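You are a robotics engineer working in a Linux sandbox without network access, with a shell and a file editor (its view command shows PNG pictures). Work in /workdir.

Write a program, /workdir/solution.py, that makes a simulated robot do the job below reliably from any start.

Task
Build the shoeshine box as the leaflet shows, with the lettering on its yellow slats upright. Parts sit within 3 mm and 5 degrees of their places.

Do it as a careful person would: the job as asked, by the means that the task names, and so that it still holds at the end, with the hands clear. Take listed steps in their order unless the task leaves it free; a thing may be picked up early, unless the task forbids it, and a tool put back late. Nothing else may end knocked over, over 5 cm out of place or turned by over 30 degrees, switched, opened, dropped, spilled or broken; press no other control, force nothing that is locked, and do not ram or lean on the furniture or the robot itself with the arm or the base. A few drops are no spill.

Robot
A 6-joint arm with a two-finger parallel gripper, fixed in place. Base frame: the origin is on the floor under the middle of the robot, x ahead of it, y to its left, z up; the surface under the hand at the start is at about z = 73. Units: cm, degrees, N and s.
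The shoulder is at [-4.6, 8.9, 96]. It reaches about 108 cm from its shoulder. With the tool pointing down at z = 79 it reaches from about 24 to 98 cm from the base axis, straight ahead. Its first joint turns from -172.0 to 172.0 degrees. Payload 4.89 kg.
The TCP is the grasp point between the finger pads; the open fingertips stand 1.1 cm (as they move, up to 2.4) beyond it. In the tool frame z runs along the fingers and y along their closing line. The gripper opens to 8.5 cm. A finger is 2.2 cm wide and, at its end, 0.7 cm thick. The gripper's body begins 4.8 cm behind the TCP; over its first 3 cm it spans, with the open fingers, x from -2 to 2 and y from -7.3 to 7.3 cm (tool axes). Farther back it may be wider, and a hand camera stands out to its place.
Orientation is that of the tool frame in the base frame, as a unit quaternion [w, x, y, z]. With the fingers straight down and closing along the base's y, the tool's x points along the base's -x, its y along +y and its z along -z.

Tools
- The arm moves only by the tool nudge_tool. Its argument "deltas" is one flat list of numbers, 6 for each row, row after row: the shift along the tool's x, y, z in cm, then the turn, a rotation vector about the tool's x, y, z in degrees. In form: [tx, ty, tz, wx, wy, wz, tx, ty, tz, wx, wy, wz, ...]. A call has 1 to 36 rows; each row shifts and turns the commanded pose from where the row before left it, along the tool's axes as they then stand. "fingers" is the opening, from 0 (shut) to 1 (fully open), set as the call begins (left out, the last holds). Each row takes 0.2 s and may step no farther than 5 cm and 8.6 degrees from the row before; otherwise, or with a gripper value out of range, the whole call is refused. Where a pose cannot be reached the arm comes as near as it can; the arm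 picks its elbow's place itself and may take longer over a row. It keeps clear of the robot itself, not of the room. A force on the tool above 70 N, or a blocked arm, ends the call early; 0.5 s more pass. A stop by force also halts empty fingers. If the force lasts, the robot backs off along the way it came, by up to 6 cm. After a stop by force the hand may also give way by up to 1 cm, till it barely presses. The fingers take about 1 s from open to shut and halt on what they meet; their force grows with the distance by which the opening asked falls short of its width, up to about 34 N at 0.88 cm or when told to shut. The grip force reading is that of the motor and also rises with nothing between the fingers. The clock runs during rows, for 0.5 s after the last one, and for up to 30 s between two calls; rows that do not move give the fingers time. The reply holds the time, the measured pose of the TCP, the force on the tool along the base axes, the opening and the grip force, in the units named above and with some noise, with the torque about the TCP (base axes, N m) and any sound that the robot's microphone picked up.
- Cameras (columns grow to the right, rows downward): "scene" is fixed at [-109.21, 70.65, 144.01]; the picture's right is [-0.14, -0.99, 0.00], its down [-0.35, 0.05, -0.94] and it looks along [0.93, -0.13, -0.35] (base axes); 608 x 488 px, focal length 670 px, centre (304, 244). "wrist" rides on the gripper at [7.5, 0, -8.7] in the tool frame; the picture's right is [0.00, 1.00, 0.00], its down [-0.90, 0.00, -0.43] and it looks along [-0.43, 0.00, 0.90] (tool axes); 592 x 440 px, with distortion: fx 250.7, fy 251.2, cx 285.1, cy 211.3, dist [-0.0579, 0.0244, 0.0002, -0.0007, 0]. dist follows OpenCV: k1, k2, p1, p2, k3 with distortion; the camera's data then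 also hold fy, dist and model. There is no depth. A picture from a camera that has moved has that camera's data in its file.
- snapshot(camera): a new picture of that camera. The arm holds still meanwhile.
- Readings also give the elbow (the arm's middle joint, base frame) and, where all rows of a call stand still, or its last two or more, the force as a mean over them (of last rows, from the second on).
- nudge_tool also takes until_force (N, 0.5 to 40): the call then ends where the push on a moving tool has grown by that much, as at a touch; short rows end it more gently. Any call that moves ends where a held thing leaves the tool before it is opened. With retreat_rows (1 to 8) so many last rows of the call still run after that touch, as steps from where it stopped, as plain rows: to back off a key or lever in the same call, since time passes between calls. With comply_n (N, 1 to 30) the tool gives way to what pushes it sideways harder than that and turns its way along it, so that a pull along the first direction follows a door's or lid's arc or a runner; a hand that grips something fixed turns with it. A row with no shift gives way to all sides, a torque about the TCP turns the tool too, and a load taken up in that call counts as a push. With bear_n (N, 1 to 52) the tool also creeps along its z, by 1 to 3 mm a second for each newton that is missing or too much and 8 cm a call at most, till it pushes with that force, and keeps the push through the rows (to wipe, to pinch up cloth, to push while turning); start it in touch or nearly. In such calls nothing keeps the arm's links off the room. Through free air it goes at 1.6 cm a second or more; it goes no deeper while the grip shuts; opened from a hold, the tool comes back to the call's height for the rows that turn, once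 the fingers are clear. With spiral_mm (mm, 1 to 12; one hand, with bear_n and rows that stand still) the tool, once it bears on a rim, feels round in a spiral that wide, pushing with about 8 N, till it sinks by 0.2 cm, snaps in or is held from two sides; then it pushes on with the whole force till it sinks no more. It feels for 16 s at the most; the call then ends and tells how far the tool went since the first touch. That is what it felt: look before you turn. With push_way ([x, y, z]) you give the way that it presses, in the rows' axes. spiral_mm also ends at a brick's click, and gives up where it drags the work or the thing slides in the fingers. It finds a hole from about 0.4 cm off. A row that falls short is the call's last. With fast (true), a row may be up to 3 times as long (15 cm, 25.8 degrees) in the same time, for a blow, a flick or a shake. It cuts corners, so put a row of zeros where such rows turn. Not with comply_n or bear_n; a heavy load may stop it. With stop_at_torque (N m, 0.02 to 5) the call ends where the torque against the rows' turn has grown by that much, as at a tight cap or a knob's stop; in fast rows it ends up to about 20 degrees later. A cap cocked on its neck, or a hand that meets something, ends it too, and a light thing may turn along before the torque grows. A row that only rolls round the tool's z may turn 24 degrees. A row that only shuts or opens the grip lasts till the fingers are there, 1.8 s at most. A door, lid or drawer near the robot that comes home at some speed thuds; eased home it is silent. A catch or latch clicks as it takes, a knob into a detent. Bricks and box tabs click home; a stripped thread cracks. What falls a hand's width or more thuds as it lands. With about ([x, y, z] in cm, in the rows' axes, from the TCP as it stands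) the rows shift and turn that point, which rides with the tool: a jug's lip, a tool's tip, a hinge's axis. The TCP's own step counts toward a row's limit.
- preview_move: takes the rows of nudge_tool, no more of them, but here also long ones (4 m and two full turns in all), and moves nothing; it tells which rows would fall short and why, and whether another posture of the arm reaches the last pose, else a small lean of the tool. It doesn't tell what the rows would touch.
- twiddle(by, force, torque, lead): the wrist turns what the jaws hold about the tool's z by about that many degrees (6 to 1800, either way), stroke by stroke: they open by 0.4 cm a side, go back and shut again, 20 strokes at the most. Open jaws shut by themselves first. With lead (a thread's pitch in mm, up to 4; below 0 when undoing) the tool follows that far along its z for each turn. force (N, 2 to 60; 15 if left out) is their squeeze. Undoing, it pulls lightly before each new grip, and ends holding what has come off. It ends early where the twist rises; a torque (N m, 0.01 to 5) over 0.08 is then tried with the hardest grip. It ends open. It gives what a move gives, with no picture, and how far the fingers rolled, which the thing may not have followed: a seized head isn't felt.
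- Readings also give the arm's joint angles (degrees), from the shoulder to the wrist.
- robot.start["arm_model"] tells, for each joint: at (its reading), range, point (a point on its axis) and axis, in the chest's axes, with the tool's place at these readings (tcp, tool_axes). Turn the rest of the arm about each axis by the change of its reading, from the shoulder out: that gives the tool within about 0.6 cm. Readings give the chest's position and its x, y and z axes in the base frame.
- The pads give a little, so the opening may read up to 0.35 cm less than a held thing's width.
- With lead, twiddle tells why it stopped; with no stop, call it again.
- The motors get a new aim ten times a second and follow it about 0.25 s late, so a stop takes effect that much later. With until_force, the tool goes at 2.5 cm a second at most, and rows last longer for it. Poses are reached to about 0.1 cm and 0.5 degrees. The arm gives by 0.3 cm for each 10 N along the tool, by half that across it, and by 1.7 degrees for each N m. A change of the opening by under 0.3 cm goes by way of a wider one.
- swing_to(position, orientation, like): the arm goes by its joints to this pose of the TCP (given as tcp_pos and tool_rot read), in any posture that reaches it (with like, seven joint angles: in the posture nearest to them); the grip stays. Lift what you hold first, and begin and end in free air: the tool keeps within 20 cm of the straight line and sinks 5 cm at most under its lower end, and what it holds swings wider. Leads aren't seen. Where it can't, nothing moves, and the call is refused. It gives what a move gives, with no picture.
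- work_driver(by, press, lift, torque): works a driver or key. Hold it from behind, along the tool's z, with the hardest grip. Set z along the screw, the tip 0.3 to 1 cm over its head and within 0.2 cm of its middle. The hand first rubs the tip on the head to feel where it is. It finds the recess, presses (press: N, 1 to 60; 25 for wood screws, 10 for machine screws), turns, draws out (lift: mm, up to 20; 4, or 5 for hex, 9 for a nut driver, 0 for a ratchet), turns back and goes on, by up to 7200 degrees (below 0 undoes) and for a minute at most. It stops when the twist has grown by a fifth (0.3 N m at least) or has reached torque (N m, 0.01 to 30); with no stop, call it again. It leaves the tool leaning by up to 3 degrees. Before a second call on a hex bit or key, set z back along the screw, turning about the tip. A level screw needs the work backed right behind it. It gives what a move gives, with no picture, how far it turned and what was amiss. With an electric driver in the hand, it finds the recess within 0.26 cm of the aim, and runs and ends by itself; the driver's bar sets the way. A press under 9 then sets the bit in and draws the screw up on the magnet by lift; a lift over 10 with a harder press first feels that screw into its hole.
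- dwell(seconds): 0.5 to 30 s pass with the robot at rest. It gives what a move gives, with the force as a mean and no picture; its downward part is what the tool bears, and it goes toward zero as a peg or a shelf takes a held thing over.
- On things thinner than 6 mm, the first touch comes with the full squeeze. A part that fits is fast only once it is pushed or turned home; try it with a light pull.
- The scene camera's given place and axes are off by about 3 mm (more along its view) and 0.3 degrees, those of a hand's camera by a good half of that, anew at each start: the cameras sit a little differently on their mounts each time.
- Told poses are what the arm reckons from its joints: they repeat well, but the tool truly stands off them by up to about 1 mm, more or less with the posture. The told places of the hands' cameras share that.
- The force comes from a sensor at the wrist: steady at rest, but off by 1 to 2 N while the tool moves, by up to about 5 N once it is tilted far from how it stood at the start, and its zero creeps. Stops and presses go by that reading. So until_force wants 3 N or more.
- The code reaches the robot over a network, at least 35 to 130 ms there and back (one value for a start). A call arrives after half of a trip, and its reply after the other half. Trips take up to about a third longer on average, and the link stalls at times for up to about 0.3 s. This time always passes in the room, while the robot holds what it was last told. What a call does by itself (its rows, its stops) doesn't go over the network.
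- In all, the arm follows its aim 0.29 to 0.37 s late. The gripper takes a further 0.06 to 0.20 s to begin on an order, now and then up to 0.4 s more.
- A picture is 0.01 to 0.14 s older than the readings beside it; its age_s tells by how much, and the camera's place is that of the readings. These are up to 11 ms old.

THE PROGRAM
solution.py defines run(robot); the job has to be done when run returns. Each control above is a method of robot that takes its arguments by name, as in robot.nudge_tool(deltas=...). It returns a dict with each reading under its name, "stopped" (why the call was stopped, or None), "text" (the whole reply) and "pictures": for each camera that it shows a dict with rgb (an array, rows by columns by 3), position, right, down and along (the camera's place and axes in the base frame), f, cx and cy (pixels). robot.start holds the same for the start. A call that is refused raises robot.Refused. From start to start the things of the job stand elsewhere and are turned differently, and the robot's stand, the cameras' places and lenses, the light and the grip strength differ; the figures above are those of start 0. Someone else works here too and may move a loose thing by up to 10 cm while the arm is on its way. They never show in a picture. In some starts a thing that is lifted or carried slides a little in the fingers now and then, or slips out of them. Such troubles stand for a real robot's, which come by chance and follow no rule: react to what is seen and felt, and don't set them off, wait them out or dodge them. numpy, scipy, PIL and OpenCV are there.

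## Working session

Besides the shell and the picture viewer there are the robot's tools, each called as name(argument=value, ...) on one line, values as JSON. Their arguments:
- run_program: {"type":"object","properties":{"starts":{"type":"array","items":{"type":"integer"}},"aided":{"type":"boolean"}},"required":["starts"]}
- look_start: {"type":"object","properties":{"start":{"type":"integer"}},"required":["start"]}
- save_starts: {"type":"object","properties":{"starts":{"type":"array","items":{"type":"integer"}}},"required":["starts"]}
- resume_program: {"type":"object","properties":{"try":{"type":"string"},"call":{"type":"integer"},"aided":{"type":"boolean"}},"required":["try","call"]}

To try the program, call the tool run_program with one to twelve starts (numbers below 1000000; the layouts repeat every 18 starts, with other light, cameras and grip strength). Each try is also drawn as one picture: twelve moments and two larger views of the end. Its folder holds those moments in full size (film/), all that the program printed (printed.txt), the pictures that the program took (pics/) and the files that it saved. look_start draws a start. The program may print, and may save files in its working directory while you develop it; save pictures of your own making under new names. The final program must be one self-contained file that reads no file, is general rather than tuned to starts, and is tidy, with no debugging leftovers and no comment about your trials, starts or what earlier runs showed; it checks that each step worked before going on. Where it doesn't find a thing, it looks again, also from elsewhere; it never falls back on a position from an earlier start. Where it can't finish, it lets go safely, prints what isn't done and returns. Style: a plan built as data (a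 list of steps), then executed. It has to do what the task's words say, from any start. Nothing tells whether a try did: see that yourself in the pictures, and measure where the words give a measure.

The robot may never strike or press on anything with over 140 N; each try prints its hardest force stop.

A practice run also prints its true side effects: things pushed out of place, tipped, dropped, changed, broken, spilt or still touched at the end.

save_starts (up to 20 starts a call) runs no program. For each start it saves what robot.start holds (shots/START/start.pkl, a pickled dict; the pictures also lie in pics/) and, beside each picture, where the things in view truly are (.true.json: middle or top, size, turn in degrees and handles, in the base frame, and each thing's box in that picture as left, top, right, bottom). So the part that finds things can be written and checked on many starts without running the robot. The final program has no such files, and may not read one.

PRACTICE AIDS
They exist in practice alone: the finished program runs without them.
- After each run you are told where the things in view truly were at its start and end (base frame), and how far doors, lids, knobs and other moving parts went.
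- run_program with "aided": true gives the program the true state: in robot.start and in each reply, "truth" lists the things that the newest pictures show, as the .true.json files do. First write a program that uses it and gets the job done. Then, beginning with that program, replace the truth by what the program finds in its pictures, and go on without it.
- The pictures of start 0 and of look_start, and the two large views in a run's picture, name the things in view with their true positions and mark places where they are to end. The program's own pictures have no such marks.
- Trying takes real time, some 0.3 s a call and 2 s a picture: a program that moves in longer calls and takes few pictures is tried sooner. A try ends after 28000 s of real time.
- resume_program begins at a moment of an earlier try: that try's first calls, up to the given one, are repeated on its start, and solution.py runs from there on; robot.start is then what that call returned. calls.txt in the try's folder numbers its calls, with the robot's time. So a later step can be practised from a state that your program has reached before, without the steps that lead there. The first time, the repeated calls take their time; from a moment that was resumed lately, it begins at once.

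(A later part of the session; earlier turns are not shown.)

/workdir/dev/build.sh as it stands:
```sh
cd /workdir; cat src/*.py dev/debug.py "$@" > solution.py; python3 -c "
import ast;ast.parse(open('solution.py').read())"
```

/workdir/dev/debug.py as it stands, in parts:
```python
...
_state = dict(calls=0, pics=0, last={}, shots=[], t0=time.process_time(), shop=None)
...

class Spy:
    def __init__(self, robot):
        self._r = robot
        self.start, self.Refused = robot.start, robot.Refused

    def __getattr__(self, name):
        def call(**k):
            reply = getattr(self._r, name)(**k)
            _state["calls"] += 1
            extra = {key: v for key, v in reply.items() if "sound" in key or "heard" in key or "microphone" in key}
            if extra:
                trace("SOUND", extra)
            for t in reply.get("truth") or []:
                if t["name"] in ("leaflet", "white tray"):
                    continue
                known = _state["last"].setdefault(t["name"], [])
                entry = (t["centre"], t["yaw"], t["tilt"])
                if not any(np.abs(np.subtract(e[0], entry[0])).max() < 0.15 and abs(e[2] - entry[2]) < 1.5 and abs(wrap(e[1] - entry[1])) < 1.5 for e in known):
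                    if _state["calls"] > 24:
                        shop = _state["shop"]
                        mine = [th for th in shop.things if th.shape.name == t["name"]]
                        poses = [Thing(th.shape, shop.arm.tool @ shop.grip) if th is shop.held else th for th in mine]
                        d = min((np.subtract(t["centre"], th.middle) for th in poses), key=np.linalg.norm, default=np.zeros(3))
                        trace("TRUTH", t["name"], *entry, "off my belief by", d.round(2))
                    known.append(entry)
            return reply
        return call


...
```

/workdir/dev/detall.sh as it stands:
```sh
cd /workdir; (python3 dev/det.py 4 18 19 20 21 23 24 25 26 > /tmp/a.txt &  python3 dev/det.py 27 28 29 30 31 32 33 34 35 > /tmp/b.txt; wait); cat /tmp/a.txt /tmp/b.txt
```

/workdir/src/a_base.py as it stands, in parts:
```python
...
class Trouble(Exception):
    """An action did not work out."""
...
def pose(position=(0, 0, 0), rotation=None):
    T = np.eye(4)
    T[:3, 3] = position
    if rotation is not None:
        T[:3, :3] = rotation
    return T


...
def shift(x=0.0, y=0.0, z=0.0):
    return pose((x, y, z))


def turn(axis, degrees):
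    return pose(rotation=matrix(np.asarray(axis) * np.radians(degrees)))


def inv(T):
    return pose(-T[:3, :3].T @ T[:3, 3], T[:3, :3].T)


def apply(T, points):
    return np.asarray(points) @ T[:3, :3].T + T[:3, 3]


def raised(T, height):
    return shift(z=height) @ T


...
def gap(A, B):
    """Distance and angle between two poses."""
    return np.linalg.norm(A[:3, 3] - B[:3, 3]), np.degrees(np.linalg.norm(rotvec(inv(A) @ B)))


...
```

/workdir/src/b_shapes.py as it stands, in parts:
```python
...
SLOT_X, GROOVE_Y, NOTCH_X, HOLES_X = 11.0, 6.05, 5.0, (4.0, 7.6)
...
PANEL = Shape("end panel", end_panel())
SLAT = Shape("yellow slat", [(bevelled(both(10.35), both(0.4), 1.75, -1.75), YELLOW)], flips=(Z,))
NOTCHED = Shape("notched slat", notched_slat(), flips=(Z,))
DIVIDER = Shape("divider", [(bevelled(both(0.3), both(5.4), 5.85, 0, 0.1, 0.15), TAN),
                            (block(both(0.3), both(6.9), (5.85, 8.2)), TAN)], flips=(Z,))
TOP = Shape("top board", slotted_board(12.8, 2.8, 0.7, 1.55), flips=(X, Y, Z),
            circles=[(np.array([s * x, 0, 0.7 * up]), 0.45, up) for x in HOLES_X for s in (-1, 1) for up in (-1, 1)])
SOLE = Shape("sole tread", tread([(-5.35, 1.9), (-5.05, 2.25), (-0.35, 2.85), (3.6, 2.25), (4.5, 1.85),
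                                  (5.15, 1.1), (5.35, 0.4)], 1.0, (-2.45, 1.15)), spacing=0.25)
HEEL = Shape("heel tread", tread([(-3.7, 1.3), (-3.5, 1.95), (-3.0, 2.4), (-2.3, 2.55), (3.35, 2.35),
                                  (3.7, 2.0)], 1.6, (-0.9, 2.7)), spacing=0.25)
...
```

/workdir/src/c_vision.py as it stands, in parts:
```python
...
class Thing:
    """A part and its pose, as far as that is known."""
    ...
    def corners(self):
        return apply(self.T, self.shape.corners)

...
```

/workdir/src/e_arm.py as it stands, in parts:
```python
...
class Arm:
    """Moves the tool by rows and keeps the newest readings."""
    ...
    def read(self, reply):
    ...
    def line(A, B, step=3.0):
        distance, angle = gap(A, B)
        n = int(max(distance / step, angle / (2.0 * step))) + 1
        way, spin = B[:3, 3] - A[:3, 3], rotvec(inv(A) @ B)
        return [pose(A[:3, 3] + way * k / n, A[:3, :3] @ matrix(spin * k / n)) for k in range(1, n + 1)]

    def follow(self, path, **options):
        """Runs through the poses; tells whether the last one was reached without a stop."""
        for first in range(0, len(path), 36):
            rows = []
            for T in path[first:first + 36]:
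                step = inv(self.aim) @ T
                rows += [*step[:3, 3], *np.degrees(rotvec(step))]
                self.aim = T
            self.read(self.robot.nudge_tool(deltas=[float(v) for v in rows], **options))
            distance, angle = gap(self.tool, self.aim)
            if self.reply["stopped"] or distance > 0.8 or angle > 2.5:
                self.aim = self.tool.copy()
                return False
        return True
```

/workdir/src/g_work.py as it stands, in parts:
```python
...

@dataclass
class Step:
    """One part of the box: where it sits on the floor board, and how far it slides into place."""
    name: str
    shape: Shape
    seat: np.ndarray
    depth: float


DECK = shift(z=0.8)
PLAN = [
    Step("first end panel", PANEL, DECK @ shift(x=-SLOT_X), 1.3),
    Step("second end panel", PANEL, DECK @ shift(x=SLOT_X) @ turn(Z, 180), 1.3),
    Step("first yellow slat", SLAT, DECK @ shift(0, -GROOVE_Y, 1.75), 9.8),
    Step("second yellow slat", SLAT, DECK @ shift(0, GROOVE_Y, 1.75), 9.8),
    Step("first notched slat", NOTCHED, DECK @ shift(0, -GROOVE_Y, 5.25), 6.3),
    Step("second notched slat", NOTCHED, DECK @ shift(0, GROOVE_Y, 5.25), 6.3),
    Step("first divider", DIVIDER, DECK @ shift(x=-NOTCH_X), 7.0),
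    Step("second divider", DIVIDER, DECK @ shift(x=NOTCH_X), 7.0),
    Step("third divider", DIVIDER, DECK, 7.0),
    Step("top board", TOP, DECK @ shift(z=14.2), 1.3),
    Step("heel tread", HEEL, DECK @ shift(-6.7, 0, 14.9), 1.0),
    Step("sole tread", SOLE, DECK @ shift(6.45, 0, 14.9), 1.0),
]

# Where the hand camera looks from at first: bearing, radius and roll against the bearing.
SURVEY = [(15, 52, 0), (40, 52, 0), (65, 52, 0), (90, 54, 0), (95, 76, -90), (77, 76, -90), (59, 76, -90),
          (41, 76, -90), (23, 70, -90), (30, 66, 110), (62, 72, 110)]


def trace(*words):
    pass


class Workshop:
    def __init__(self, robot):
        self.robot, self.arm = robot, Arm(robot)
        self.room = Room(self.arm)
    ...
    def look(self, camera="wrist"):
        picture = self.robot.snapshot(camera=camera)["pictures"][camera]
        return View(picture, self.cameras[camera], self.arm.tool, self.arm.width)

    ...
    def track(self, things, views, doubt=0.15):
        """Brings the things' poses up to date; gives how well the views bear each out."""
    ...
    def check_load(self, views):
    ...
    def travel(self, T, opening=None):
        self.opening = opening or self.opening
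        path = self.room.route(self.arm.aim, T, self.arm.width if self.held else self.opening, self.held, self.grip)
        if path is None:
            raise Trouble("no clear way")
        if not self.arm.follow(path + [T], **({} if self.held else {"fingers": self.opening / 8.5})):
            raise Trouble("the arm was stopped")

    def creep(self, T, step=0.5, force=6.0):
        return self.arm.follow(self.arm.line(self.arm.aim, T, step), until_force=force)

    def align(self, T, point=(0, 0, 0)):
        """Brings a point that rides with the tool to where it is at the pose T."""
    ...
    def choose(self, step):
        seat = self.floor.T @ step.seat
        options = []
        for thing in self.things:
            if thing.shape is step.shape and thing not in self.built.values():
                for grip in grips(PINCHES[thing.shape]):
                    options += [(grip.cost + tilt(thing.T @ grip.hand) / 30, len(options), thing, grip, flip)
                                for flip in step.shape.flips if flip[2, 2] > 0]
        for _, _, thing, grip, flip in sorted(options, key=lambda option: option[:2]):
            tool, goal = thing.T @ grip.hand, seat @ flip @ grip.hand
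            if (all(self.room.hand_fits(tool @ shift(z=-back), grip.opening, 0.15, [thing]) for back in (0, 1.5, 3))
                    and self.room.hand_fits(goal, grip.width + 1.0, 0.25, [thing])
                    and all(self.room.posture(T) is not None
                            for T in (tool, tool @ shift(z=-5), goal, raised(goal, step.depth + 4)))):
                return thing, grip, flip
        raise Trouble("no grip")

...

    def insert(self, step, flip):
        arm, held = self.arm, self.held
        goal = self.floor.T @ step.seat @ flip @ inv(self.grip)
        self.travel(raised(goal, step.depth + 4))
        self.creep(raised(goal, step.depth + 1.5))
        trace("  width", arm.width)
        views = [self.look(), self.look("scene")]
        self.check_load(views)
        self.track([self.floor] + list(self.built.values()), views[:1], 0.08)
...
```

```bash
cd /workdir; cat runs/010_start28/log.txt | cut -c1-260; tail -n 8 runs/010_start{4,19,23}/log.txt | cut -c1-200
```

```text
[22] scene [-0.08  0.21 -0.26] [-0.09  0.19  0.35] [0.55 0.68 0.91 0.67 0.63 0.81 0.92 0.81 0.86 0.92 0.89 0.84 0.84]
[22] first end panel
[22]   grip [58.8 11.5 81.2] 0.0 3.2
[25]   track end panel [  0.71 178.  ] [-0.08  0.04  0.04] [ 0.3  0.3 -0.2]
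[27]   track end panel [  0.62 177.  ] [-0.03 -0.02  0.02] [-0.1  0.1 -0.1]
[28]   at grip [-0.02  0.21 -0.05]
[29]   width 1.19 [-0.15  0.39  0.68] [-0.02  0.2  -0.04]
[30] TRUTH end panel [58.9, 11.4, 85.3] -45.0 0 off my belief by [0.04 0.02 3.99]
[31] TRUTH end panel [37.0, 30.5, 86.8] 41.0 1 off my belief by [-16.5   13.72   5.49]
[32] TRUTH end panel [36.9, 30.6, 84.2] 41.0 1 off my belief by [-0.15  0.08 -2.48]
[32]   width 1.19
[34]   load [array([ 0.6, 76. ]), array([  0.86, 113.  ])] [ 0.02 -0.07 -0.06] [-0.  -0.2 -0.4]
[34]   track floor board [  0.92 211.  ] [-0.01 -0.02  0.02] [-0.1 -0.   0. ]
[35] TRUTH end panel [37.0, 30.6, 83.1] 40.0 0 off my belief by [ 0.1   0.08 -1.15]
[35]   align [-0.08  0.26 -0.05] [-0.19  0.12  0.06]
[36] TRUTH end panel [36.9, 30.8, 83.1] 40.0 0 off my belief by [-0.06  0.3  -0.  ]
[36]   align [ 0.01  0.05 -0.01] [-0.19  0.12  0.06]
[37]   align [-0.02 -0.05  0.03] [-0.19  0.12  0.06]
[40] TRUTH end panel [36.9, 30.8, 81.4] 40.0 0 off my belief by [ 0.03  0.08 -1.64]
[40]   down True time: 89.7
tcp_pos: [36.72, 30.5, 88.32]
tool_rot: [-0.006,  [0.02 0.01 0.  ] [-0.29 -0.28  7.14] [-0.08  0.22  0.03]
[41]   press [ 0.04  0.03 -0.01] [-2.04 -0.88 15.96] [-0.12  0.31  0.02] ut the tool's z of: [90.0, -250.0]
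chest position: [-0.01, -0.02, 96.01]
chest axes: [[1.0, 0.0, 0.0003], [0.0, 1.0, 0.0002], [-0.0003, -0.0002, 1.0]]
[44]   track floor board [  0.92 231.  ] [ 0.01  0.02 -0.  ] [-0.  0.  0.]
[44]   track end panel [  0.55 176.  ] [-0.05  0.04  0.02] [ 0.1  0.1 -0.2]
[44] second end panel
[44]   grip [53.5 16.8 81.3] 0.0 3.2
[46]   track end panel [  0.69 175.  ] [-0.1  -0.01  0.03] [ 0.1  0.3 -0.1]
[48]   track end panel [  0.62 173.  ] [-0.01  0.01 -0.02] [0. 0. 0.]
[49]   at grip [-0.05 -0.09  0.58]
[50]   width 1.19 [ 0.05 -0.37 -0.04] [-0.05 -0.07  0.59]
[51] TRUTH end panel [53.4, 16.9, 85.3] -45.0 0 off my belief by [-0.04  0.08  3.97]
[52] TRUTH end panel [53.8, 40.1, 92.1] 178.0 0 off my belief by [16.98  9.37 10.73]
[53] TRUTH end panel [53.1, 44.5, 86.1] -140.0 0 off my belief by [-0.71  4.38 -5.94]
[54] TRUTH end panel [53.1, 44.5, 83.6] -140.0 0 off my belief by [ 0.04  0.01 -2.49]
[54]   width 1.19
[56]   load [array([ 0.57, 73.  ]), array([  0.89, 186.  ])] [ 0.05  0.03 -0.03] [-0.1 -0.1  0.2]
[56]   track floor board [  0.91 163.  ] [-0.01 -0.04 -0.01] [ 0.  0. -0.]
[56]   track end panel [  0.73 103.  ] [-0.05 -0.04 -0.1 ] [-0.1  0.2  0.3]
[57] TRUTH end panel [53.1, 44.5, 82.4] -140.0 0 off my belief by [ 0.01  0.07 -1.17]
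[57]   align [ 0.03 -0.04  0.64] [ 0.09 -0.02 -0.33]
[59] TRUTH end panel [53.1, 44.5, 81.4] -140.0 0 off my belief by [ 0.04  0.07 -1.03]
[59]   down False time: 126.6
tcp_pos: [53.33, 44.83, 87.75]
tool_rot: [0.002, [-0.02  0.04  0.02] [-0.32  0.17  1.61] [ 0.   -0.09 -0.01]
[60]   press [0.01 0.06 0.02] [-1.88 -0.9  14.07] [-0.11  0.16  0.  ] ut the tool's z of: [270.0, -70.0]
chest position: [-0.02, -0.02, 96.01]
chest axes: [[1.0, 0.0, 0.0004], [0.0, 1.0, 0.0003], [-0.0004, -0.0003, 1.0]]
[63]   track floor board [  0.88 169.  ] [-0.01  0.03  0.  ] [ 0. -0.  0.]
[63]   track end panel [  0.77 135.  ] [-0.04  0.02 -0.02] [-0.1 -0.1  0.1]
[63]   track end panel [  0.48 160.  ] [ 0.03 -0.04  0.02] [-0.  -0.  -0.4]
[63] first yellow slat
[63]   grip [23.  52.3 75.3] 0.0 2.8
[65]   track yellow slat [  0.88 108.  ] [-0.03 -0.01  0.05] [0.  0.2 0. ]
[67]   track yellow slat [  0.86 108.  ] [-0.02 -0.02  0.03] [ 0.   0.1 -0. ]
[68]   at grip [ 0.03 -0.05  0.05]
[69]   width 0.81 [-0.69  0.52  0.57] [ 0.03 -0.02  0.06]
[70] TRUTH yellow slat [23.0, 52.2, 79.3] 45.0 0 off my belief by [ 0.04 -0.02  3.95]
[71] TRUTH yellow slat [48.9, 33.1, 90.1] 41.0 0 off my belief by [ 15.74 -13.53  15.35]
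[72] TRUTH yellow slat [49.0, 33.1, 87.5] 41.0 0 off my belief by [ 0.07  0.06 -2.67]
[72]   width 0.81
[74]   load [array([ 0.86, 44.  ]), array([ 0.84, 81.  ])] [ 0.02 -0.03  0.07] [-0.1 -0.2 -0.2]
[74]   track floor board [  0.87 125.  ] [ 0.01 -0.03 -0.  ] [-0. -0.  0.]
[74]   track end panel [  0.49 151.  ] [0.15 0.   0.04] [ 0.1 -0.4 -0. ]
[74]   track end panel [ 0.57 35.  ] [-0.05  0.08 -0.01] [ 0.1  0.  -0.5]
[75] TRUTH yellow slat [49.0, 33.1, 86.6] 40.0 0 off my belief by [ 0.06  0.08 -0.95]
[75]   align [-0.1  -0.05 -0.04] [ 0.03 -0.25  0.04]
[76]   align [-0.03 -0.07  0.07] [ 0.03 -0.25  0.04]
[77]   align [-0.01  0.03 -0.02] [ 0.03 -0.25  0.04]
[79] TRUTH yellow slat [48.8, 32.9, 80.1] 40.0 17 off my belief by [-0.08 -0.01 -6.47]
[80] TRUTH yellow slat [49.0, 33.0, 76.4] 40.0 1 off my belief by [ 0.09  0.08 -3.02]
[80]   down True time: 171.1
tcp_pos: [47.39, 31.67, 78.04]
tool_rot: [-0.001 [ 0.05 -0.03 -0.28] [-0.33  0.21  4.01] [-0.08  0.18 -0.02]
[81]   press [ 0.06 -0.03 -0.35] [-2.27 -0.96 13.25] [ 0.01  0.13 -0.03] t the tool's z of: [190.0, -150.0]
chest position: [-0.02, -0.02, 96.01]
chest axes: [[1.0, 0.0, 0.0003], [0.0, 1.0, 0.0002], [-0.0003, -0.0002, 1.0]]
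[84]   track floor board [ 0.92 92.  ] [-0.03 -0.    0.01] [ 0. -0.  0.]
[84]   track end panel [ 0.38 82.  ] [-0.09 -0.07  0.02] [ 0.1  0.4 -0.6]
[84]   track end panel [ 0.43 30.  ] [-0.02  0.06  0.01] [0.1 0.  0.1]
[84]   track yellow slat [  0.9 106. ] [ 0.05 -0.07  0.08] [ 0.1 -0.  -0.1]
[84] second yellow slat
[84]   grip [33.2 46.6 74.7] 0.0 2.8
[86]   track yellow slat [  0.92 108.  ] [-0.03 -0.01  0.05] [ 0.   0.3 -0.1]
[88]   track yellow slat [  0.91 108.  ] [-0.    0.01  0.04] [-0.   0.1  0.1]
[89]   at grip [ 0.1  -0.05  0.67]
[90]   width 0.81 [ 0.07 -0.08  0.53] [ 0.1  -0.05  0.68]
[91] TRUTH yellow slat [33.1, 46.7, 78.7] 38.0 1 off my belief by [-0.06  0.12  3.86]
[92] TRUTH yellow slat [41.0, 42.1, 89.4] 41.0 0 off my belief by [ 7.89 -4.52 10.59]
[93] TRUTH yellow slat [41.0, 42.1, 86.9] 41.0 0 off my belief by [ 0.03 -0.   -2.57]
[93]   width 0.81
[95]   load [array([ 0.81, 35.  ]), array([ 0.92, 86.  ])] [ 0.06 -0.04  0.06] [-0.1 -0.1 -0.2]
[95]   track floor board [ 0.8 65. ] [-0.01  0.02 -0.01] [-0.   0.  -0.1]
[95]   track end panel [ 0.62 99.  ] [ 0.03  0.02 -0.03] [ 0.1 -0.4 -0.3]
[95]   track end panel [ 0.38 17.  ] [-0.06 -0.09  0.  ] [-0.3  0.2  0.2]
[95]   track yellow slat [ 0.93 98.  ] [ 0.    0.07 -0.01] [ 0.3 -0.1 -0. ]
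[96] TRUTH yellow slat [41.0, 42.2, 85.8] 40.0 0 off my belief by [ 0.05  0.14 -1.11]
[96]   align [0.02 0.04 0.7 ] [0.12 0.13 0.05]
[98] TRUTH end panel [36.6, 30.5, 81.4] 40.0 3 off my belief by [-0.26 -0.15  0.12]
[98] TRUTH yellow slat [40.9, 42.1, 79.1] 40.0 11 off my belief by [-0.11 -0.04 -6.76]
[98]   down False time: 204.1
tcp_pos: [39.49, 40.88, 79.93]
tool_rot: [0.0, - [ 0.04 -0.01  2.25] [ 0.41 -0.29  0.03] [0.06 0.03 0.02]
[99] TRUTH yellow slat [41.0, 42.2, 77.4] 40.0 6 off my belief by [-0.07  0.03 -1.2 ]
[99]   press [ 0.07 -0.    0.67] [1.6  0.21 3.11] [-0.17  0.23  0.  ]  turn about the tool's z of: [180.0, -170.0]
chest position: [0.01, 0.0, 96.01]
chest axes: [[1.0, 0.0, 0.0], [0.0, 1.0, 0.0001], [0.0, -0.0001, 1.0]]
[101] NOTE second yellow slat stuck
[101] cpu 20 pictures 32
==> runs/010_start4/log.txt <==
chest axes: [[1.0, 0.0, 0.0002], [0.0, 1.0, 0.0003], [-0.0002, -0.0003, 1.0]]
[65]   track floor board [  0.81 168.  ] [ 0.01 -0.03  0.  ] [ 0.   0.  -0.1]
[65]   track end panel [  0.73 129.  ] [-0.04 -0.01 -0.02] [-0.1  0.1  0.1]
[65]   track end panel [  0.63 168.  ] [-0.05  0.03 -0.04] [-0. -0.  0.]
[65] first yellow slat
[65]   grip [12.5 52.5 75.2] 0.0 2.8
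[66] NOTE first yellow slat the arm was stopped
[66] cpu 22 pictures 21

==> runs/010_start19/log.txt <==
[68]   track yellow slat [  0.92 108.  ] [-0.01  0.01  0.05] [-0.   0.3 -0.1]
[70]   track yellow slat [  0.91 108.  ] [ 0.   -0.    0.03] [0.  0.2 0. ]
[71]   at grip [-0.    0.06  0.76]
[72]   width 0.8 [-0.2   0.23  0.26] [-0.01  0.05  0.76]
[73] TRUTH yellow slat [19.1, 56.2, 79.2] 45.0 0 off my belief by [-0.    0.02  3.87]
[74] TRUTH yellow slat [37.0, 53.3, 89.2] 166.0 1 off my belief by [17.9  -2.91  9.87]
[74] NOTE first yellow slat the arm was stopped
[74] cpu 18 pictures 23

==> runs/010_start23/log.txt <==
[45]   track end panel [  0.74 176.  ] [-0.08 -0.01  0.  ] [ 0.   0.2 -0.2]
[47]   track end panel [  0.75 128.  ] [-0.03 -0.01 -0.01] [-0. -0.  0.]
[48]   at grip [ 0.03 -0.02  0.66]
[49]   width 1.2 [ 0.17  0.25 -0.08] [ 0.03 -0.02  0.65]
[50] TRUTH end panel [65.8, 18.7, 83.8] -45.0 1 off my belief by [-0.04  0.07  2.56]
[51] TRUTH end panel [64.0, 47.1, 90.5] 179.0 0 off my belief by [14.41 10.32  9.2 ]
[51] NOTE second end panel the arm was stopped
[51] cpu 19 pictures 18
```

```bash
cd /workdir; cat > solution.py <<'E'
import numpy as np
np.set_printoptions(precision=2,suppress=True)
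def run(robot):
    print([k for k in robot.start.keys()])
    for i in range(22):
        r=robot.nudge_tool(deltas=[0,0,0.25,0,0,0]*2+[0]*18)
        s=[t for t in r['truth'] if t['name']=='yellow slat' and t['centre'][0]>45] if r.get('truth') else []
        p=[(t['centre'],t['tilt']) for t in r['truth'] if t['name']=='end panel']
        print(round(r['tcp_pos'][2],2),np.array(r['mean force']),np.array(r['ft_torque']),[(t['centre'],t['tilt'],round(t['foot_top_z'][0]-74.6,1)) for t in s],[x[1] for x in p])
    print(r['text'])
E
```

```text
(no output)
```

resume_program(try="runs/010_start28", call=78, aided=true)

```text
start 28: the program ran to its end; ended at 198 s after 22 calls; force stops 0; side effects: sb low1 is still touched; picture: runs/011_start28/film.png
truly, at the start (base frame, cm): floor board middle [45.0, 37.6, 73.8], turned -140.0 degrees; end panel middle [53.5, 16.8, 81.4], turned -45.0 degrees; end panel middle [58.8, 11.5, 81.4], turned -45.0 degrees; yellow slat middle [33.2, 46.6, 74.7], turned 38.0 degrees; notched slat middle [19.8, 55.5, 75.2], turned 45.0 degrees; yellow slat middle [22.9, 52.3, 75.2], turned 45.0 degrees; notched slat middle [16.6, 58.7, 75.2], turned 45.0 degrees; divider middle [65.3, 30.4, 77.6], turned -45.0 degrees; divider middle [68.7, 27.0, 77.6], turned -45.0 degrees; divider middle [72.1, 23.6, 77.6], turned -45.0 degrees; top board middle [13.2, 66.3, 75.1], turned 45.0 degrees; sole tread middle [38.6, 63.5, 74.5], turned -45.0 degrees; heel tread middle [37.6, 84.6, 74.5], turned -148.0 degrees; leaflet middle [71.0, 56.4, 86.3], turned -42.0 degrees
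truly, at the end (base frame, cm): floor board middle [44.9, 37.6, 73.8], turned -140.0 degrees; end panel middle [53.1, 44.4, 81.3], turned -139.0 degrees; end panel middle [36.9, 30.7, 81.3], turned 39.0 degrees; yellow slat middle [33.2, 46.6, 74.7], turned 38.0 degrees; notched slat middle [19.8, 55.5, 75.2], turned 45.0 degrees; yellow slat middle [49.0, 33.0, 76.3], turned 40.0 degrees; notched slat middle [16.6, 58.7, 75.2], turned 45.0 degrees; divider middle [65.3, 30.4, 77.6], turned -45.0 degrees; divider middle [68.7, 27.0, 77.6], turned -45.0 degrees; divider middle [72.1, 23.6, 77.6], turned -45.0 degrees; top board middle [13.2, 66.3, 75.1], turned 45.0 degrees; sole tread middle [38.6, 63.5, 74.5], turned -45.0 degrees; heel tread middle [37.6, 84.6, 74.5], turned -148.0 degrees; leaflet middle [71.0, 56.4, 86.3], turned -42.0 degrees
, 'ft_torque', 'gripper_width', 'gripper_force', 'joint angles', 'elbow', "joints allow a turn about the tool's z of", 'chest position', 'chest axes', 'truth', 'pictures', 'arm_model']
88.02 [0.15 0.05 0.12] [ 0.03 -0.03  0.02] [([48.9, 33.0, 86.1], 1, 9.7)] [0, 0]
87.6 [ 0.72 -0.71  2.11] [ 0.07 -0.22 -0.1 ] [([48.9, 33.0, 85.6], 1, 9.2)] [0, 0]
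87.09 [ 0.84 -1.93  2.57] [ 0.12 -0.39 -0.26] [([48.9, 33.0, 85.2], 2, 8.5)] [0, 0]
86.55 [ 1.25 -1.75  2.96] [ 0.1  -0.23 -0.24] [([49.0, 32.9, 84.8], 4, 7.7)] [0, 0]
86.08 [ 1.57 -2.16  3.19] [ 0.08 -0.28 -0.33] [([48.9, 32.9, 84.4], 6, 6.9)] [0, 0]
85.56 [ 1.77 -2.71  3.22] [ 0.16 -0.31 -0.32] [([48.9, 32.9, 84.0], 8, 6.1)] [0, 1]
85.11 [ 1.81 -2.9   2.66] [ 0.16 -0.31 -0.35] [([48.9, 32.9, 83.6], 10, 5.4)] [0, 1]
84.63 [ 1.94 -3.01  3.13] [ 0.18 -0.42 -0.36] [([48.9, 32.9, 83.2], 12, 4.7)] [0, 1]
84.15 [ 2.82 -2.22  3.29] [ 0.2  -0.26 -0.37] [([48.9, 32.9, 82.8], 14, 3.9)] [0, 1]
83.54 [-0.05 -0.07  0.68] [ 0.09 -0.02 -0.04] [([48.8, 32.9, 82.2], 15, 3.2)] [0, 1]
82.99 [0.07 0.17 0.38] [ 0.04 -0.02  0.01] [([48.8, 32.9, 81.7], 15, 2.7)] [0, 1]
82.52 [0.15 0.26 0.09] [-0.01 -0.07  0.  ] [([48.8, 32.9, 81.2], 15, 2.2)] [0, 1]
82.04 [0.11 0.23 0.35] [-0.01 -0.06  0.04] [([48.8, 32.9, 80.7], 15, 1.7)] [0, 0]
81.52 [-0.18  0.57  0.38] [-0.04 -0.14  0.07] [([48.8, 32.9, 80.2], 15, 1.2)] [0, 0]
81.05 [-0.09 -0.46  0.65] [ 0.08 -0.07  0.03] [([48.8, 32.9, 79.7], 15, 0.7)] [0, 0]
80.55 [-0.36  0.47  0.75] [-0.06 -0.09  0.01] [([48.8, 33.0, 79.2], 15, 0.2)] [0, 0]
80.25 [-0.4   0.58  4.34] [-0.21  0.15  0.02] [([48.8, 33.0, 78.9], 15, 0.0)] [0, 0]
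79.68 [1.18 1.46 5.45] [-0.12  0.17 -0.01] [([48.9, 33.0, 78.3], 11, 0.0)] [0, 0]
79.18 [1.24 1.57 4.94] [-0.16  0.25  0.02] [([48.9, 33.0, 77.7], 8, 0.0)] [1, 0]
78.66 [-0.09  0.67  4.22] [-0.28  0.16  0.  ] [([48.9, 33.0, 77.1], 4, 0.0)] [0, 0]
78.11 [-0.11  0.45  4.91] [-0.23  0.22  0.  ] [([49.0, 33.0, 76.5], 1, 0.0)] [0, 0]
77.99 [-2.16 -0.51 11.61] [-0.17  0.16  0.01] [([49.0, 33.0, 76.3], 0, 0.0)] [0, 0]
time: 198.3
tcp_pos: [47.38, 31.66, 77.99]
tool_rot: [0.0, -0.344, 0.939, -0.004]
force: [-2.0, -0.6, 11.6]
mean force: [-2.16, -0.51, 11.61]
ft_torque: [-0.17, 0.16, 0.01]
gripper_width: 0.81
gripper_force: 29.3
joint angles: [22.7, 25.3, 0.0, 120.1, 145.4, 90.4, -17.5]
elbow: [22.5, 7.7, 134.42]
joints allow a turn about the tool's z of: [190.0, -150.0]
chest position: [-0.01, -0.01, 96.01]
chest axes: [[1.0, 0.0, 0.0002], [0.0, 1.0, 0.0001], [-0.0002, -0.0001, 1.0]]
```

```bash
cd /workdir; python3 - <<'E'
s=open('src/e_arm.py').read()
s=s.replace('''            if self.reply["stopped"] or distance > 0.8 or angle > 2.5:
                self.aim = self.tool.copy()
                return False
        return True
''','''            if self.reply["stopped"] or distance > 3.0 or angle > 8.0:
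                self.aim = self.tool.copy()
                return False
        return True

    def rest(self, rows=3, **options):
        self.follow([self.aim] * rows, **options)

    def trim(self):
        """In free air, takes out what a stop has left between the pose asked for and the pose reached."""
        for _ in range(2):
            goal, (distance, angle) = self.aim, gap(self.tool, self.aim)
            if distance < 0.17 and angle < 0.55:
                break
            self.aim = pose(self.tool[:3, 3], (self.tool if angle >= 0.55 else goal)[:3, :3])
            self.follow(self.line(self.aim, goal) + [goal])
''')
open('src/e_arm.py','w').write(s)
s=open('src/g_work.py').read()
a=s.index("@dataclass"); b=s.index("# Where the hand camera")
s=s[:a]+'''@dataclass
class Step:
    """One part of the box: where it sits on the floor board, and the poses by which it comes to that seat."""
    name: str
    shape: Shape
    seat: np.ndarray
    way: list


def dropped(depth):
    return [shift(z=depth + 0.4)]


def threaded(depth):
    """A slat dips one end past a panel's edge and leans on that panel, so that the other end has room."""
    dip = turn(Y, 4)
    return [shift(-0.4, 0, depth + 1.4) @ dip, shift(-0.4, 0, depth) @ dip, shift(0.25, 0, depth) @ dip,
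            shift(0.25, 0, depth - 0.75), shift(0, 0, depth - 0.9)]


DECK = shift(z=0.8)
PLAN = [
    Step("first end panel", PANEL, DECK @ shift(x=-SLOT_X), dropped(1.3)),
    Step("second end panel", PANEL, DECK @ shift(x=SLOT_X) @ turn(Z, 180), dropped(1.3)),
    Step("first yellow slat", SLAT, DECK @ shift(0, -GROOVE_Y, 1.75), threaded(9.5)),
    Step("second yellow slat", SLAT, DECK @ shift(0, GROOVE_Y, 1.75), threaded(9.5)),
    Step("first notched slat", NOTCHED, DECK @ shift(0, -GROOVE_Y, 5.25), threaded(6.0)),
    Step("second notched slat", NOTCHED, DECK @ shift(0, GROOVE_Y, 5.25), threaded(6.0)),
    Step("first divider", DIVIDER, DECK @ shift(x=-NOTCH_X), dropped(7.0)),
    Step("second divider", DIVIDER, DECK @ shift(x=NOTCH_X), dropped(7.0)),
    Step("third divider", DIVIDER, DECK, dropped(7.0)),
    Step("top board", TOP, DECK @ shift(z=14.2), dropped(1.3)),
    Step("heel tread", HEEL, DECK @ shift(-6.7, 0, 14.9), dropped(1.0)),
    Step("sole tread", SOLE, DECK @ shift(6.45, 0, 14.9), dropped(1.0)),
]

'''+s[b:]
s=s.replace('''            raise Trouble("the arm was stopped")
''','''            raise Trouble("the arm was stopped")
        self.arm.trim()
''')
s=s.replace("raised(goal, step.depth + 4)))):","raised(goal, step.way[0][2, 3] + 3.5)))):")
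a=s.index("    def insert("); b=s.index("def run(robot)")
s=s[:a]+'''    def press(self, goal):
        """Lowers the tool to a pose and pushes there; gives how far above it the tool stays."""
        arm = self.arm
        start = arm.force[2]
        self.creep(raised(arm.aim, goal[2, 3] - arm.aim[2, 3] - 0.2), 0.2, 9.0)
        for _ in range(5):
            arm.rest()
            trace("  press", round(arm.tool[2, 3] - goal[2, 3], 2), arm.force, arm.torque, arm.reply["stopped"])
            if arm.force[2] - start > 10 or arm.tool[2, 3] < goal[2, 3] - 1.0:
                break
            arm.follow(arm.line(arm.aim, raised(arm.aim, -0.25), 0.1))
        return arm.tool[2, 3] - goal[2, 3]

    def insert(self, step, flip):
        arm, held = self.arm, self.held
        height = step.way[0][2, 3]
        goal = self.floor.T @ step.seat @ flip @ inv(self.grip)
        self.travel(raised(goal, height + 3.5))
        for attempt in range(3):
            self.creep(raised(goal, height + 1.0))
            views = [self.look(), self.look("scene")]
            self.check_load(views)
            self.track([self.floor] + list(self.built.values()), views[:1], 0.08)
            seat = self.floor.T @ step.seat
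            way = [seat @ T @ flip @ inv(self.grip) for T in step.way + [np.eye(4)]]
            goal = way.pop()
            self.align(way[0], apply(self.grip, [0, 0, held.shape.corners[:, 2].min()]))
            fix = arm.aim @ inv(way[0])
            arm.rest()
            for T in way[1:]:
                arm.follow(arm.line(arm.aim, fix @ T, 0.25), until_force=12)
                trace("  way", arm.force, arm.torque, arm.reply["stopped"])
            if self.press(goal) < 0.3:
                break
            self.look(), self.look("scene")
        else:
            raise Trouble("stuck")
        self.opening = arm.width + 1.0
        arm.follow([raised(arm.aim, 0.3)])
        arm.follow([arm.aim], fingers=self.opening / 8.5)
        self.held, self.built[step.name] = None, held
        held.T = seat @ flip
        arm.follow(arm.line(arm.aim, arm.aim @ shift(z=-6), 1.5))
        self.track([self.floor] + list(self.built.values()), [self.look()], 0.1)


'''+s[b:]
open('src/g_work.py','w').write(s)
s=open('dev/debug.py').read()
a=s.index("            extra = "); b=s.index("            for t in reply.get")
s=s[:a]+'''            extra = {key: v for key, v in reply.items() if key not in _KEYS and name != "preview_move"}
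            if extra or reply.get("stopped"):
                trace("EXTRA", extra, reply.get("stopped"))
'''+s[b:]
s=s.replace('''class Spy:''','''_KEYS = {"stopped", "text", "time", "tcp_pos", "tool_rot", "force", "mean force", "ft_torque", "gripper_width", "gripper_force", "joint angles", "elbow",
         "joints allow a turn about the tool's z of", "chest position", "chest axes", "truth", "pictures", "taken"}


class Spy:''')
s=s.replace('''                        trace("TRUTH", t["name"], *entry, "off my belief by", d.round(2))
''','''                        held = shop.held is not None and shop.held.shape.name == t["name"]
                        if not held or np.linalg.norm(d) > 0.25:
                            trace("TRUTH", t["name"], *entry, "off", d.round(2))
''')
s=s.replace('''            _state["calls"] += 1
''','''            _state["calls"] += 1
            if "tcp_pos" in reply:
                w, x, y, z = reply["tool_rot"]
                _state["tool"] = pose(reply["tcp_pos"], Rotation.from_quat([x, y, z, w]).as_matrix())
''').replace("Thing(th.shape, shop.arm.tool @ shop.grip) if th is shop.held else th for th in mine","Thing(th.shape, _state['tool'] @ shop.grip) if th is shop.held else th for th in mine")
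open('dev/debug.py','w').write(s)
E
sh dev/build.sh
```

```text
(no output)
```

run_program(starts=[4,19,23,28,20,29], aided=true)

```text
start 4: the program ran to its end; ended at 575 s after 336 calls; force stops 0; side effects: none; picture: runs/012_start4/film.png
truly, at the start (base frame, cm): floor board middle [33.1, 36.0, 73.8], turned 39.0 degrees; end panel middle [42.9, 20.4, 81.4], turned -45.0 degrees; end panel middle [48.2, 15.1, 81.4], turned -45.0 degrees; yellow slat middle [20.4, 46.7, 74.7], turned 49.0 degrees; notched slat middle [8.9, 58.7, 75.2], turned 45.0 degrees; yellow slat middle [12.4, 52.5, 75.2], turned 49.0 degrees; notched slat middle [5.9, 65.8, 74.7], turned 43.0 degrees; divider middle [54.7, 33.9, 77.6], turned -45.0 degrees; divider middle [58.1, 30.5, 77.6], turned -45.0 degrees; divider middle [61.5, 27.2, 77.6], turned -45.0 degrees; top board middle [2.6, 69.8, 75.1], turned 45.0 degrees; sole tread middle [43.3, 52.7, 74.2], turned -46.0 degrees; heel tread middle [16.1, 82.9, 74.6], turned 111.0 degrees; leaflet middle [59.6, 61.2, 86.3], turned -45.0 degrees
truly, at the end (base frame, cm): floor board middle [33.1, 36.0, 73.8], turned 39.0 degrees; end panel middle [24.8, 29.3, 81.3], turned 39.0 degrees; end panel middle [41.4, 42.7, 81.4], turned -141.0 degrees; yellow slat middle [37.0, 31.4, 76.3], turned 39.0 degrees; notched slat middle [36.9, 31.3, 79.8], turned 39.0 degrees; yellow slat middle [29.4, 40.7, 76.3], turned 39.0 degrees; notched slat middle [29.4, 40.7, 79.8], turned 39.0 degrees; divider middle [33.3, 36.0, 78.7], turned -142.0 degrees; divider middle [37.0, 39.2, 78.7], turned 39.0 degrees; divider middle [29.3, 32.9, 78.7], turned -141.0 degrees; top board middle [33.1, 36.0, 88.8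], turned 39.0 degrees; sole tread middle [38.2, 40.1, 89.6], turned 39.0 degrees; heel tread middle [27.9, 31.8, 89.9], turned 39.0 degrees; leaflet middle [59.6, 61.2, 86.3], turned -45.0 degrees

start 19: the program ran to its end; ended at 271 s after 145 calls; force stops 0; side effects: none; picture: runs/012_start19/film.png
truly, at the start (base frame, cm): floor board middle [35.4, 47.4, 73.8], turned 166.0 degrees; end panel middle [46.4, 23.9, 81.4], turned -45.0 degrees; end panel middle [51.7, 18.6, 81.4], turned -45.0 degrees; yellow slat middle [19.1, 56.2, 75.2], turned 45.0 degrees; notched slat middle [12.7, 62.5, 75.2], turned 45.0 degrees; yellow slat middle [15.9, 59.4, 75.2], turned 45.0 degrees; notched slat middle [9.5, 65.7, 75.2], turned 45.0 degrees; divider middle [58.3, 37.5, 77.6], turned -45.0 degrees; divider middle [61.7, 34.1, 77.6], turned -45.0 degrees; divider middle [65.1, 30.7, 77.6], turned -45.0 degrees; top board middle [0.5, 76.5, 74.6], turned 9.0 degrees; sole tread middle [31.4, 78.4, 74.3], turned 70.0 degrees; heel tread middle [21.7, 85.7, 74.5], turned 168.0 degrees
truly, at the end (base frame, cm): floor board middle [35.4, 47.4, 73.8], turned 166.0 degrees; end panel middle [25.1, 49.9, 81.4], turned -14.0 degrees; end panel middle [45.7, 44.8, 81.4], turned 166.0 degrees; notched slat middle [12.7, 62.5, 75.2], turned 45.0 degrees; notched slat middle [9.3, 65.5, 75.2], turned 45.0 degrees; divider middle [65.1, 30.7, 77.6], turned -45.0 degrees; top board middle [0.5, 76.5, 74.6], turned 9.0 degrees; sole tread middle [31.4, 78.4, 74.3], turned 70.0 degrees; heel tread middle [21.7, 85.7, 74.5], turned 168.0 degrees
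first notched slat the arm was stopped

start 23: the program ran to its end; ended at 359 s after 183 calls; force stops 0; side effects: none; picture: runs/012_start23/film.png
truly, at the start (base frame, cm): floor board middle [55.8, 45.3, 73.8], turned 54.0 degrees; end panel middle [60.5, 23.9, 81.4], turned -45.0 degrees; end panel middle [65.8, 18.6, 81.4], turned -45.0 degrees; yellow slat middle [34.2, 49.8, 74.7], turned 31.0 degrees; notched slat middle [26.8, 62.5, 75.2], turned 45.0 degrees; yellow slat middle [30.0, 62.4, 75.2], turned 45.0 degrees; notched slat middle [20.5, 67.2, 74.7], turned 45.0 degrees; divider middle [72.4, 37.5, 77.6], turned -45.0 degrees; divider middle [75.8, 34.1, 77.6], turned -45.0 degrees; divider middle [79.2, 30.7, 77.6], turned -45.0 degrees; top board middle [13.4, 75.2, 73.7], turned -135.0 degrees; sole tread middle [49.7, 70.6, 74.2], turned 142.0 degrees; heel tread middle [33.3, 85.4, 74.5], turned 20.0 degrees
truly, at the end (base frame, cm): floor board middle [55.8, 45.3, 73.8], turned 54.0 degrees; end panel middle [49.7, 36.7, 81.4], turned 54.0 degrees; end panel middle [62.0, 54.0, 81.4], turned -126.0 degrees; yellow slat middle [60.8, 41.9, 76.3], turned 54.0 degrees; notched slat middle [51.0, 48.9, 79.8], turned 54.0 degrees; yellow slat middle [51.0, 48.9, 76.3], turned 54.0 degrees; notched slat middle [60.8, 41.9, 79.8], turned 54.0 degrees; divider middle [72.4, 37.5, 77.6], turned -45.0 degrees; divider middle [75.8, 34.1, 77.6], turned -45.0 degrees; divider middle [79.2, 30.7, 77.6], turned -45.0 degrees; top board middle [13.4, 75.2, 73.7], turned -135.0 degrees; sole tread middle [49.7, 70.6, 74.2], turned 142.0 degrees; heel tread middle [33.3, 85.4, 74.5], turned 20.0 degrees; leaflet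 middle [70.6, 71.4, 86.3], turned -46.0 degrees
first divider no clear way

start 28: the program ran to its end; ended at 265 s after 139 calls; force stops 0; side effects: none; picture: runs/012_start28/film.png
truly, at the start (base frame, cm): floor board middle [45.0, 37.6, 73.8], turned -140.0 degrees; end panel middle [53.5, 16.8, 81.4], turned -45.0 degrees; end panel middle [58.8, 11.5, 81.4], turned -45.0 degrees; yellow slat middle [33.2, 46.6, 74.7], turned 38.0 degrees; notched slat middle [19.8, 55.5, 75.2], turned 45.0 degrees; yellow slat middle [22.9, 52.3, 75.2], turned 45.0 degrees; notched slat middle [16.6, 58.7, 75.2], turned 45.0 degrees; divider middle [65.3, 30.4, 77.6], turned -45.0 degrees; divider middle [68.7, 27.0, 77.6], turned -45.0 degrees; divider middle [72.1, 23.6, 77.6], turned -45.0 degrees; top board middle [13.2, 66.3, 75.1], turned 45.0 degrees; sole tread middle [38.6, 63.5, 74.5], turned -45.0 degrees; heel tread middle [37.6, 84.6, 74.5], turned -148.0 degrees; leaflet middle [71.0, 56.4, 86.3], turned -42.0 degrees
truly, at the end (base frame, cm): floor board middle [45.0, 37.6, 73.8], turned -140.0 degrees; end panel middle [53.0, 44.5, 81.4], turned -141.0 degrees; end panel middle [36.9, 30.8, 81.3], turned 40.0 degrees; yellow slat middle [41.2, 42.3, 76.3], turned 40.0 degrees; notched slat middle [19.6, 55.3, 75.2], turned 45.0 degrees; yellow slat middle [48.8, 33.0, 76.3], turned 40.0 degrees; notched slat middle [16.6, 58.7, 75.2], turned 45.0 degrees; divider middle [65.3, 30.4, 77.6], turned -45.0 degrees; divider middle [68.7, 27.0, 77.6], turned -45.0 degrees; divider middle [72.1, 23.6, 77.6], turned -45.0 degrees; top board middle [13.2, 66.3, 75.1], turned 45.0 degrees; sole tread middle [38.6, 63.5,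 74.5], turned -45.0 degrees; heel tread middle [37.6, 84.6, 74.5], turned -148.0 degrees
first notched slat the arm was stopped

start 20: the program ran to its end; ended at 632 s after 337 calls; force stops 0; side effects: none; picture: runs/012_start20/film.png
truly, at the start (base frame, cm): floor board middle [42.3, 45.9, 73.8], turned 162.0 degrees; end panel middle [57.0, 27.4, 81.4], turned -45.0 degrees; end panel middle [62.3, 22.1, 81.4], turned -45.0 degrees; yellow slat middle [29.7, 59.7, 75.2], turned 45.0 degrees; notched slat middle [23.3, 66.1, 75.2], turned 45.0 degrees; yellow slat middle [26.5, 62.9, 75.2], turned 45.0 degrees; notched slat middle [20.1, 69.3, 75.2], turned 45.0 degrees; divider middle [68.9, 41.0, 77.6], turned -45.0 degrees; divider middle [72.3, 37.6, 77.6], turned -45.0 degrees; divider middle [75.7, 34.2, 77.6], turned -45.0 degrees; top board middle [8.4, 75.9, 74.7], turned 4.0 degrees; sole tread middle [42.1, 74.1, 74.5], turned -45.0 degrees; heel tread middle [50.0, 66.6, 74.5], turned -119.0 degrees
truly, at the end (base frame, cm): floor board middle [42.3, 45.9, 73.8], turned 162.0 degrees; end panel middle [32.2, 49.1, 81.3], turned -18.0 degrees; end panel middle [52.4, 42.7, 81.3], turned 162.0 degrees; yellow slat middle [40.5, 40.1, 76.3], turned 162.0 degrees; notched slat middle [44.2, 51.6, 79.8], turned 162.0 degrees; yellow slat middle [44.1, 51.6, 76.3], turned 162.0 degrees; notched slat middle [40.5, 40.1, 79.8], turned 162.0 degrees; divider middle [37.6, 47.5, 78.7], turned -18.0 degrees; divider middle [42.5, 45.9, 78.7], turned -18.0 degrees; divider middle [47.2, 44.3, 78.7], turned -18.0 degrees; top board middle [42.3, 45.9, 88.8], turned 162.0 degrees; sole tread middle [42.7, 75.7, 75.3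], turned -49.0 degrees; heel tread middle [48.7, 43.9, 89.9], turned 161.0 degrees

start 29: the program ran to its end; ended at 323 s after 180 calls; force stops 0; side effects: none; picture: runs/012_start29/film.png
truly, at the start (base frame, cm): floor board middle [45.7, 32.4, 73.8], turned -147.0 degrees; end panel middle [57.0, 13.3, 81.4], turned -45.0 degrees; end panel middle [62.3, 8.0, 81.4], turned -45.0 degrees; yellow slat middle [32.4, 42.1, 74.7], turned 41.0 degrees; notched slat middle [23.3, 51.9, 75.2], turned 45.0 degrees; yellow slat middle [29.0, 48.8, 75.2], turned 45.0 degrees; notched slat middle [20.1, 55.1, 75.2], turned 45.0 degrees; divider middle [68.9, 26.9, 77.6], turned -45.0 degrees; divider middle [72.3, 23.5, 77.6], turned -45.0 degrees; divider middle [75.7, 20.1, 77.6], turned -45.0 degrees; top board middle [16.8, 62.7, 75.1], turned 45.0 degrees; sole tread middle [42.1, 60.0, 74.5], turned -45.0 degrees; heel tread middle [15.6, 77.8, 74.5], turned 77.0 degrees
truly, at the end (base frame, cm): floor board middle [45.7, 32.4, 73.8], turned -147.0 degrees; end panel middle [36.8, 26.7, 81.4], turned 33.0 degrees; end panel middle [54.6, 38.1, 81.4], turned -147.0 degrees; yellow slat middle [49.0, 27.3, 76.3], turned 33.0 degrees; notched slat middle [49.0, 27.4, 79.8], turned 33.0 degrees; yellow slat middle [42.5, 37.5, 76.3], turned 33.0 degrees; notched slat middle [19.9, 55.0, 75.2], turned 45.0 degrees; divider middle [68.9, 26.9, 77.6], turned -45.0 degrees; divider middle [72.3, 23.5, 77.6], turned -45.0 degrees; divider middle [75.7, 20.1, 77.6], turned -45.0 degrees; top board middle [16.8, 62.7, 75.1], turned 45.0 degrees; sole tread middle [42.1, 60.0, 74.5], turned -45.0 degrees; heel tread middle [15.6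, 77.8, 74.5], turned 77.0 degrees
second notched slat the arm was stopped
```

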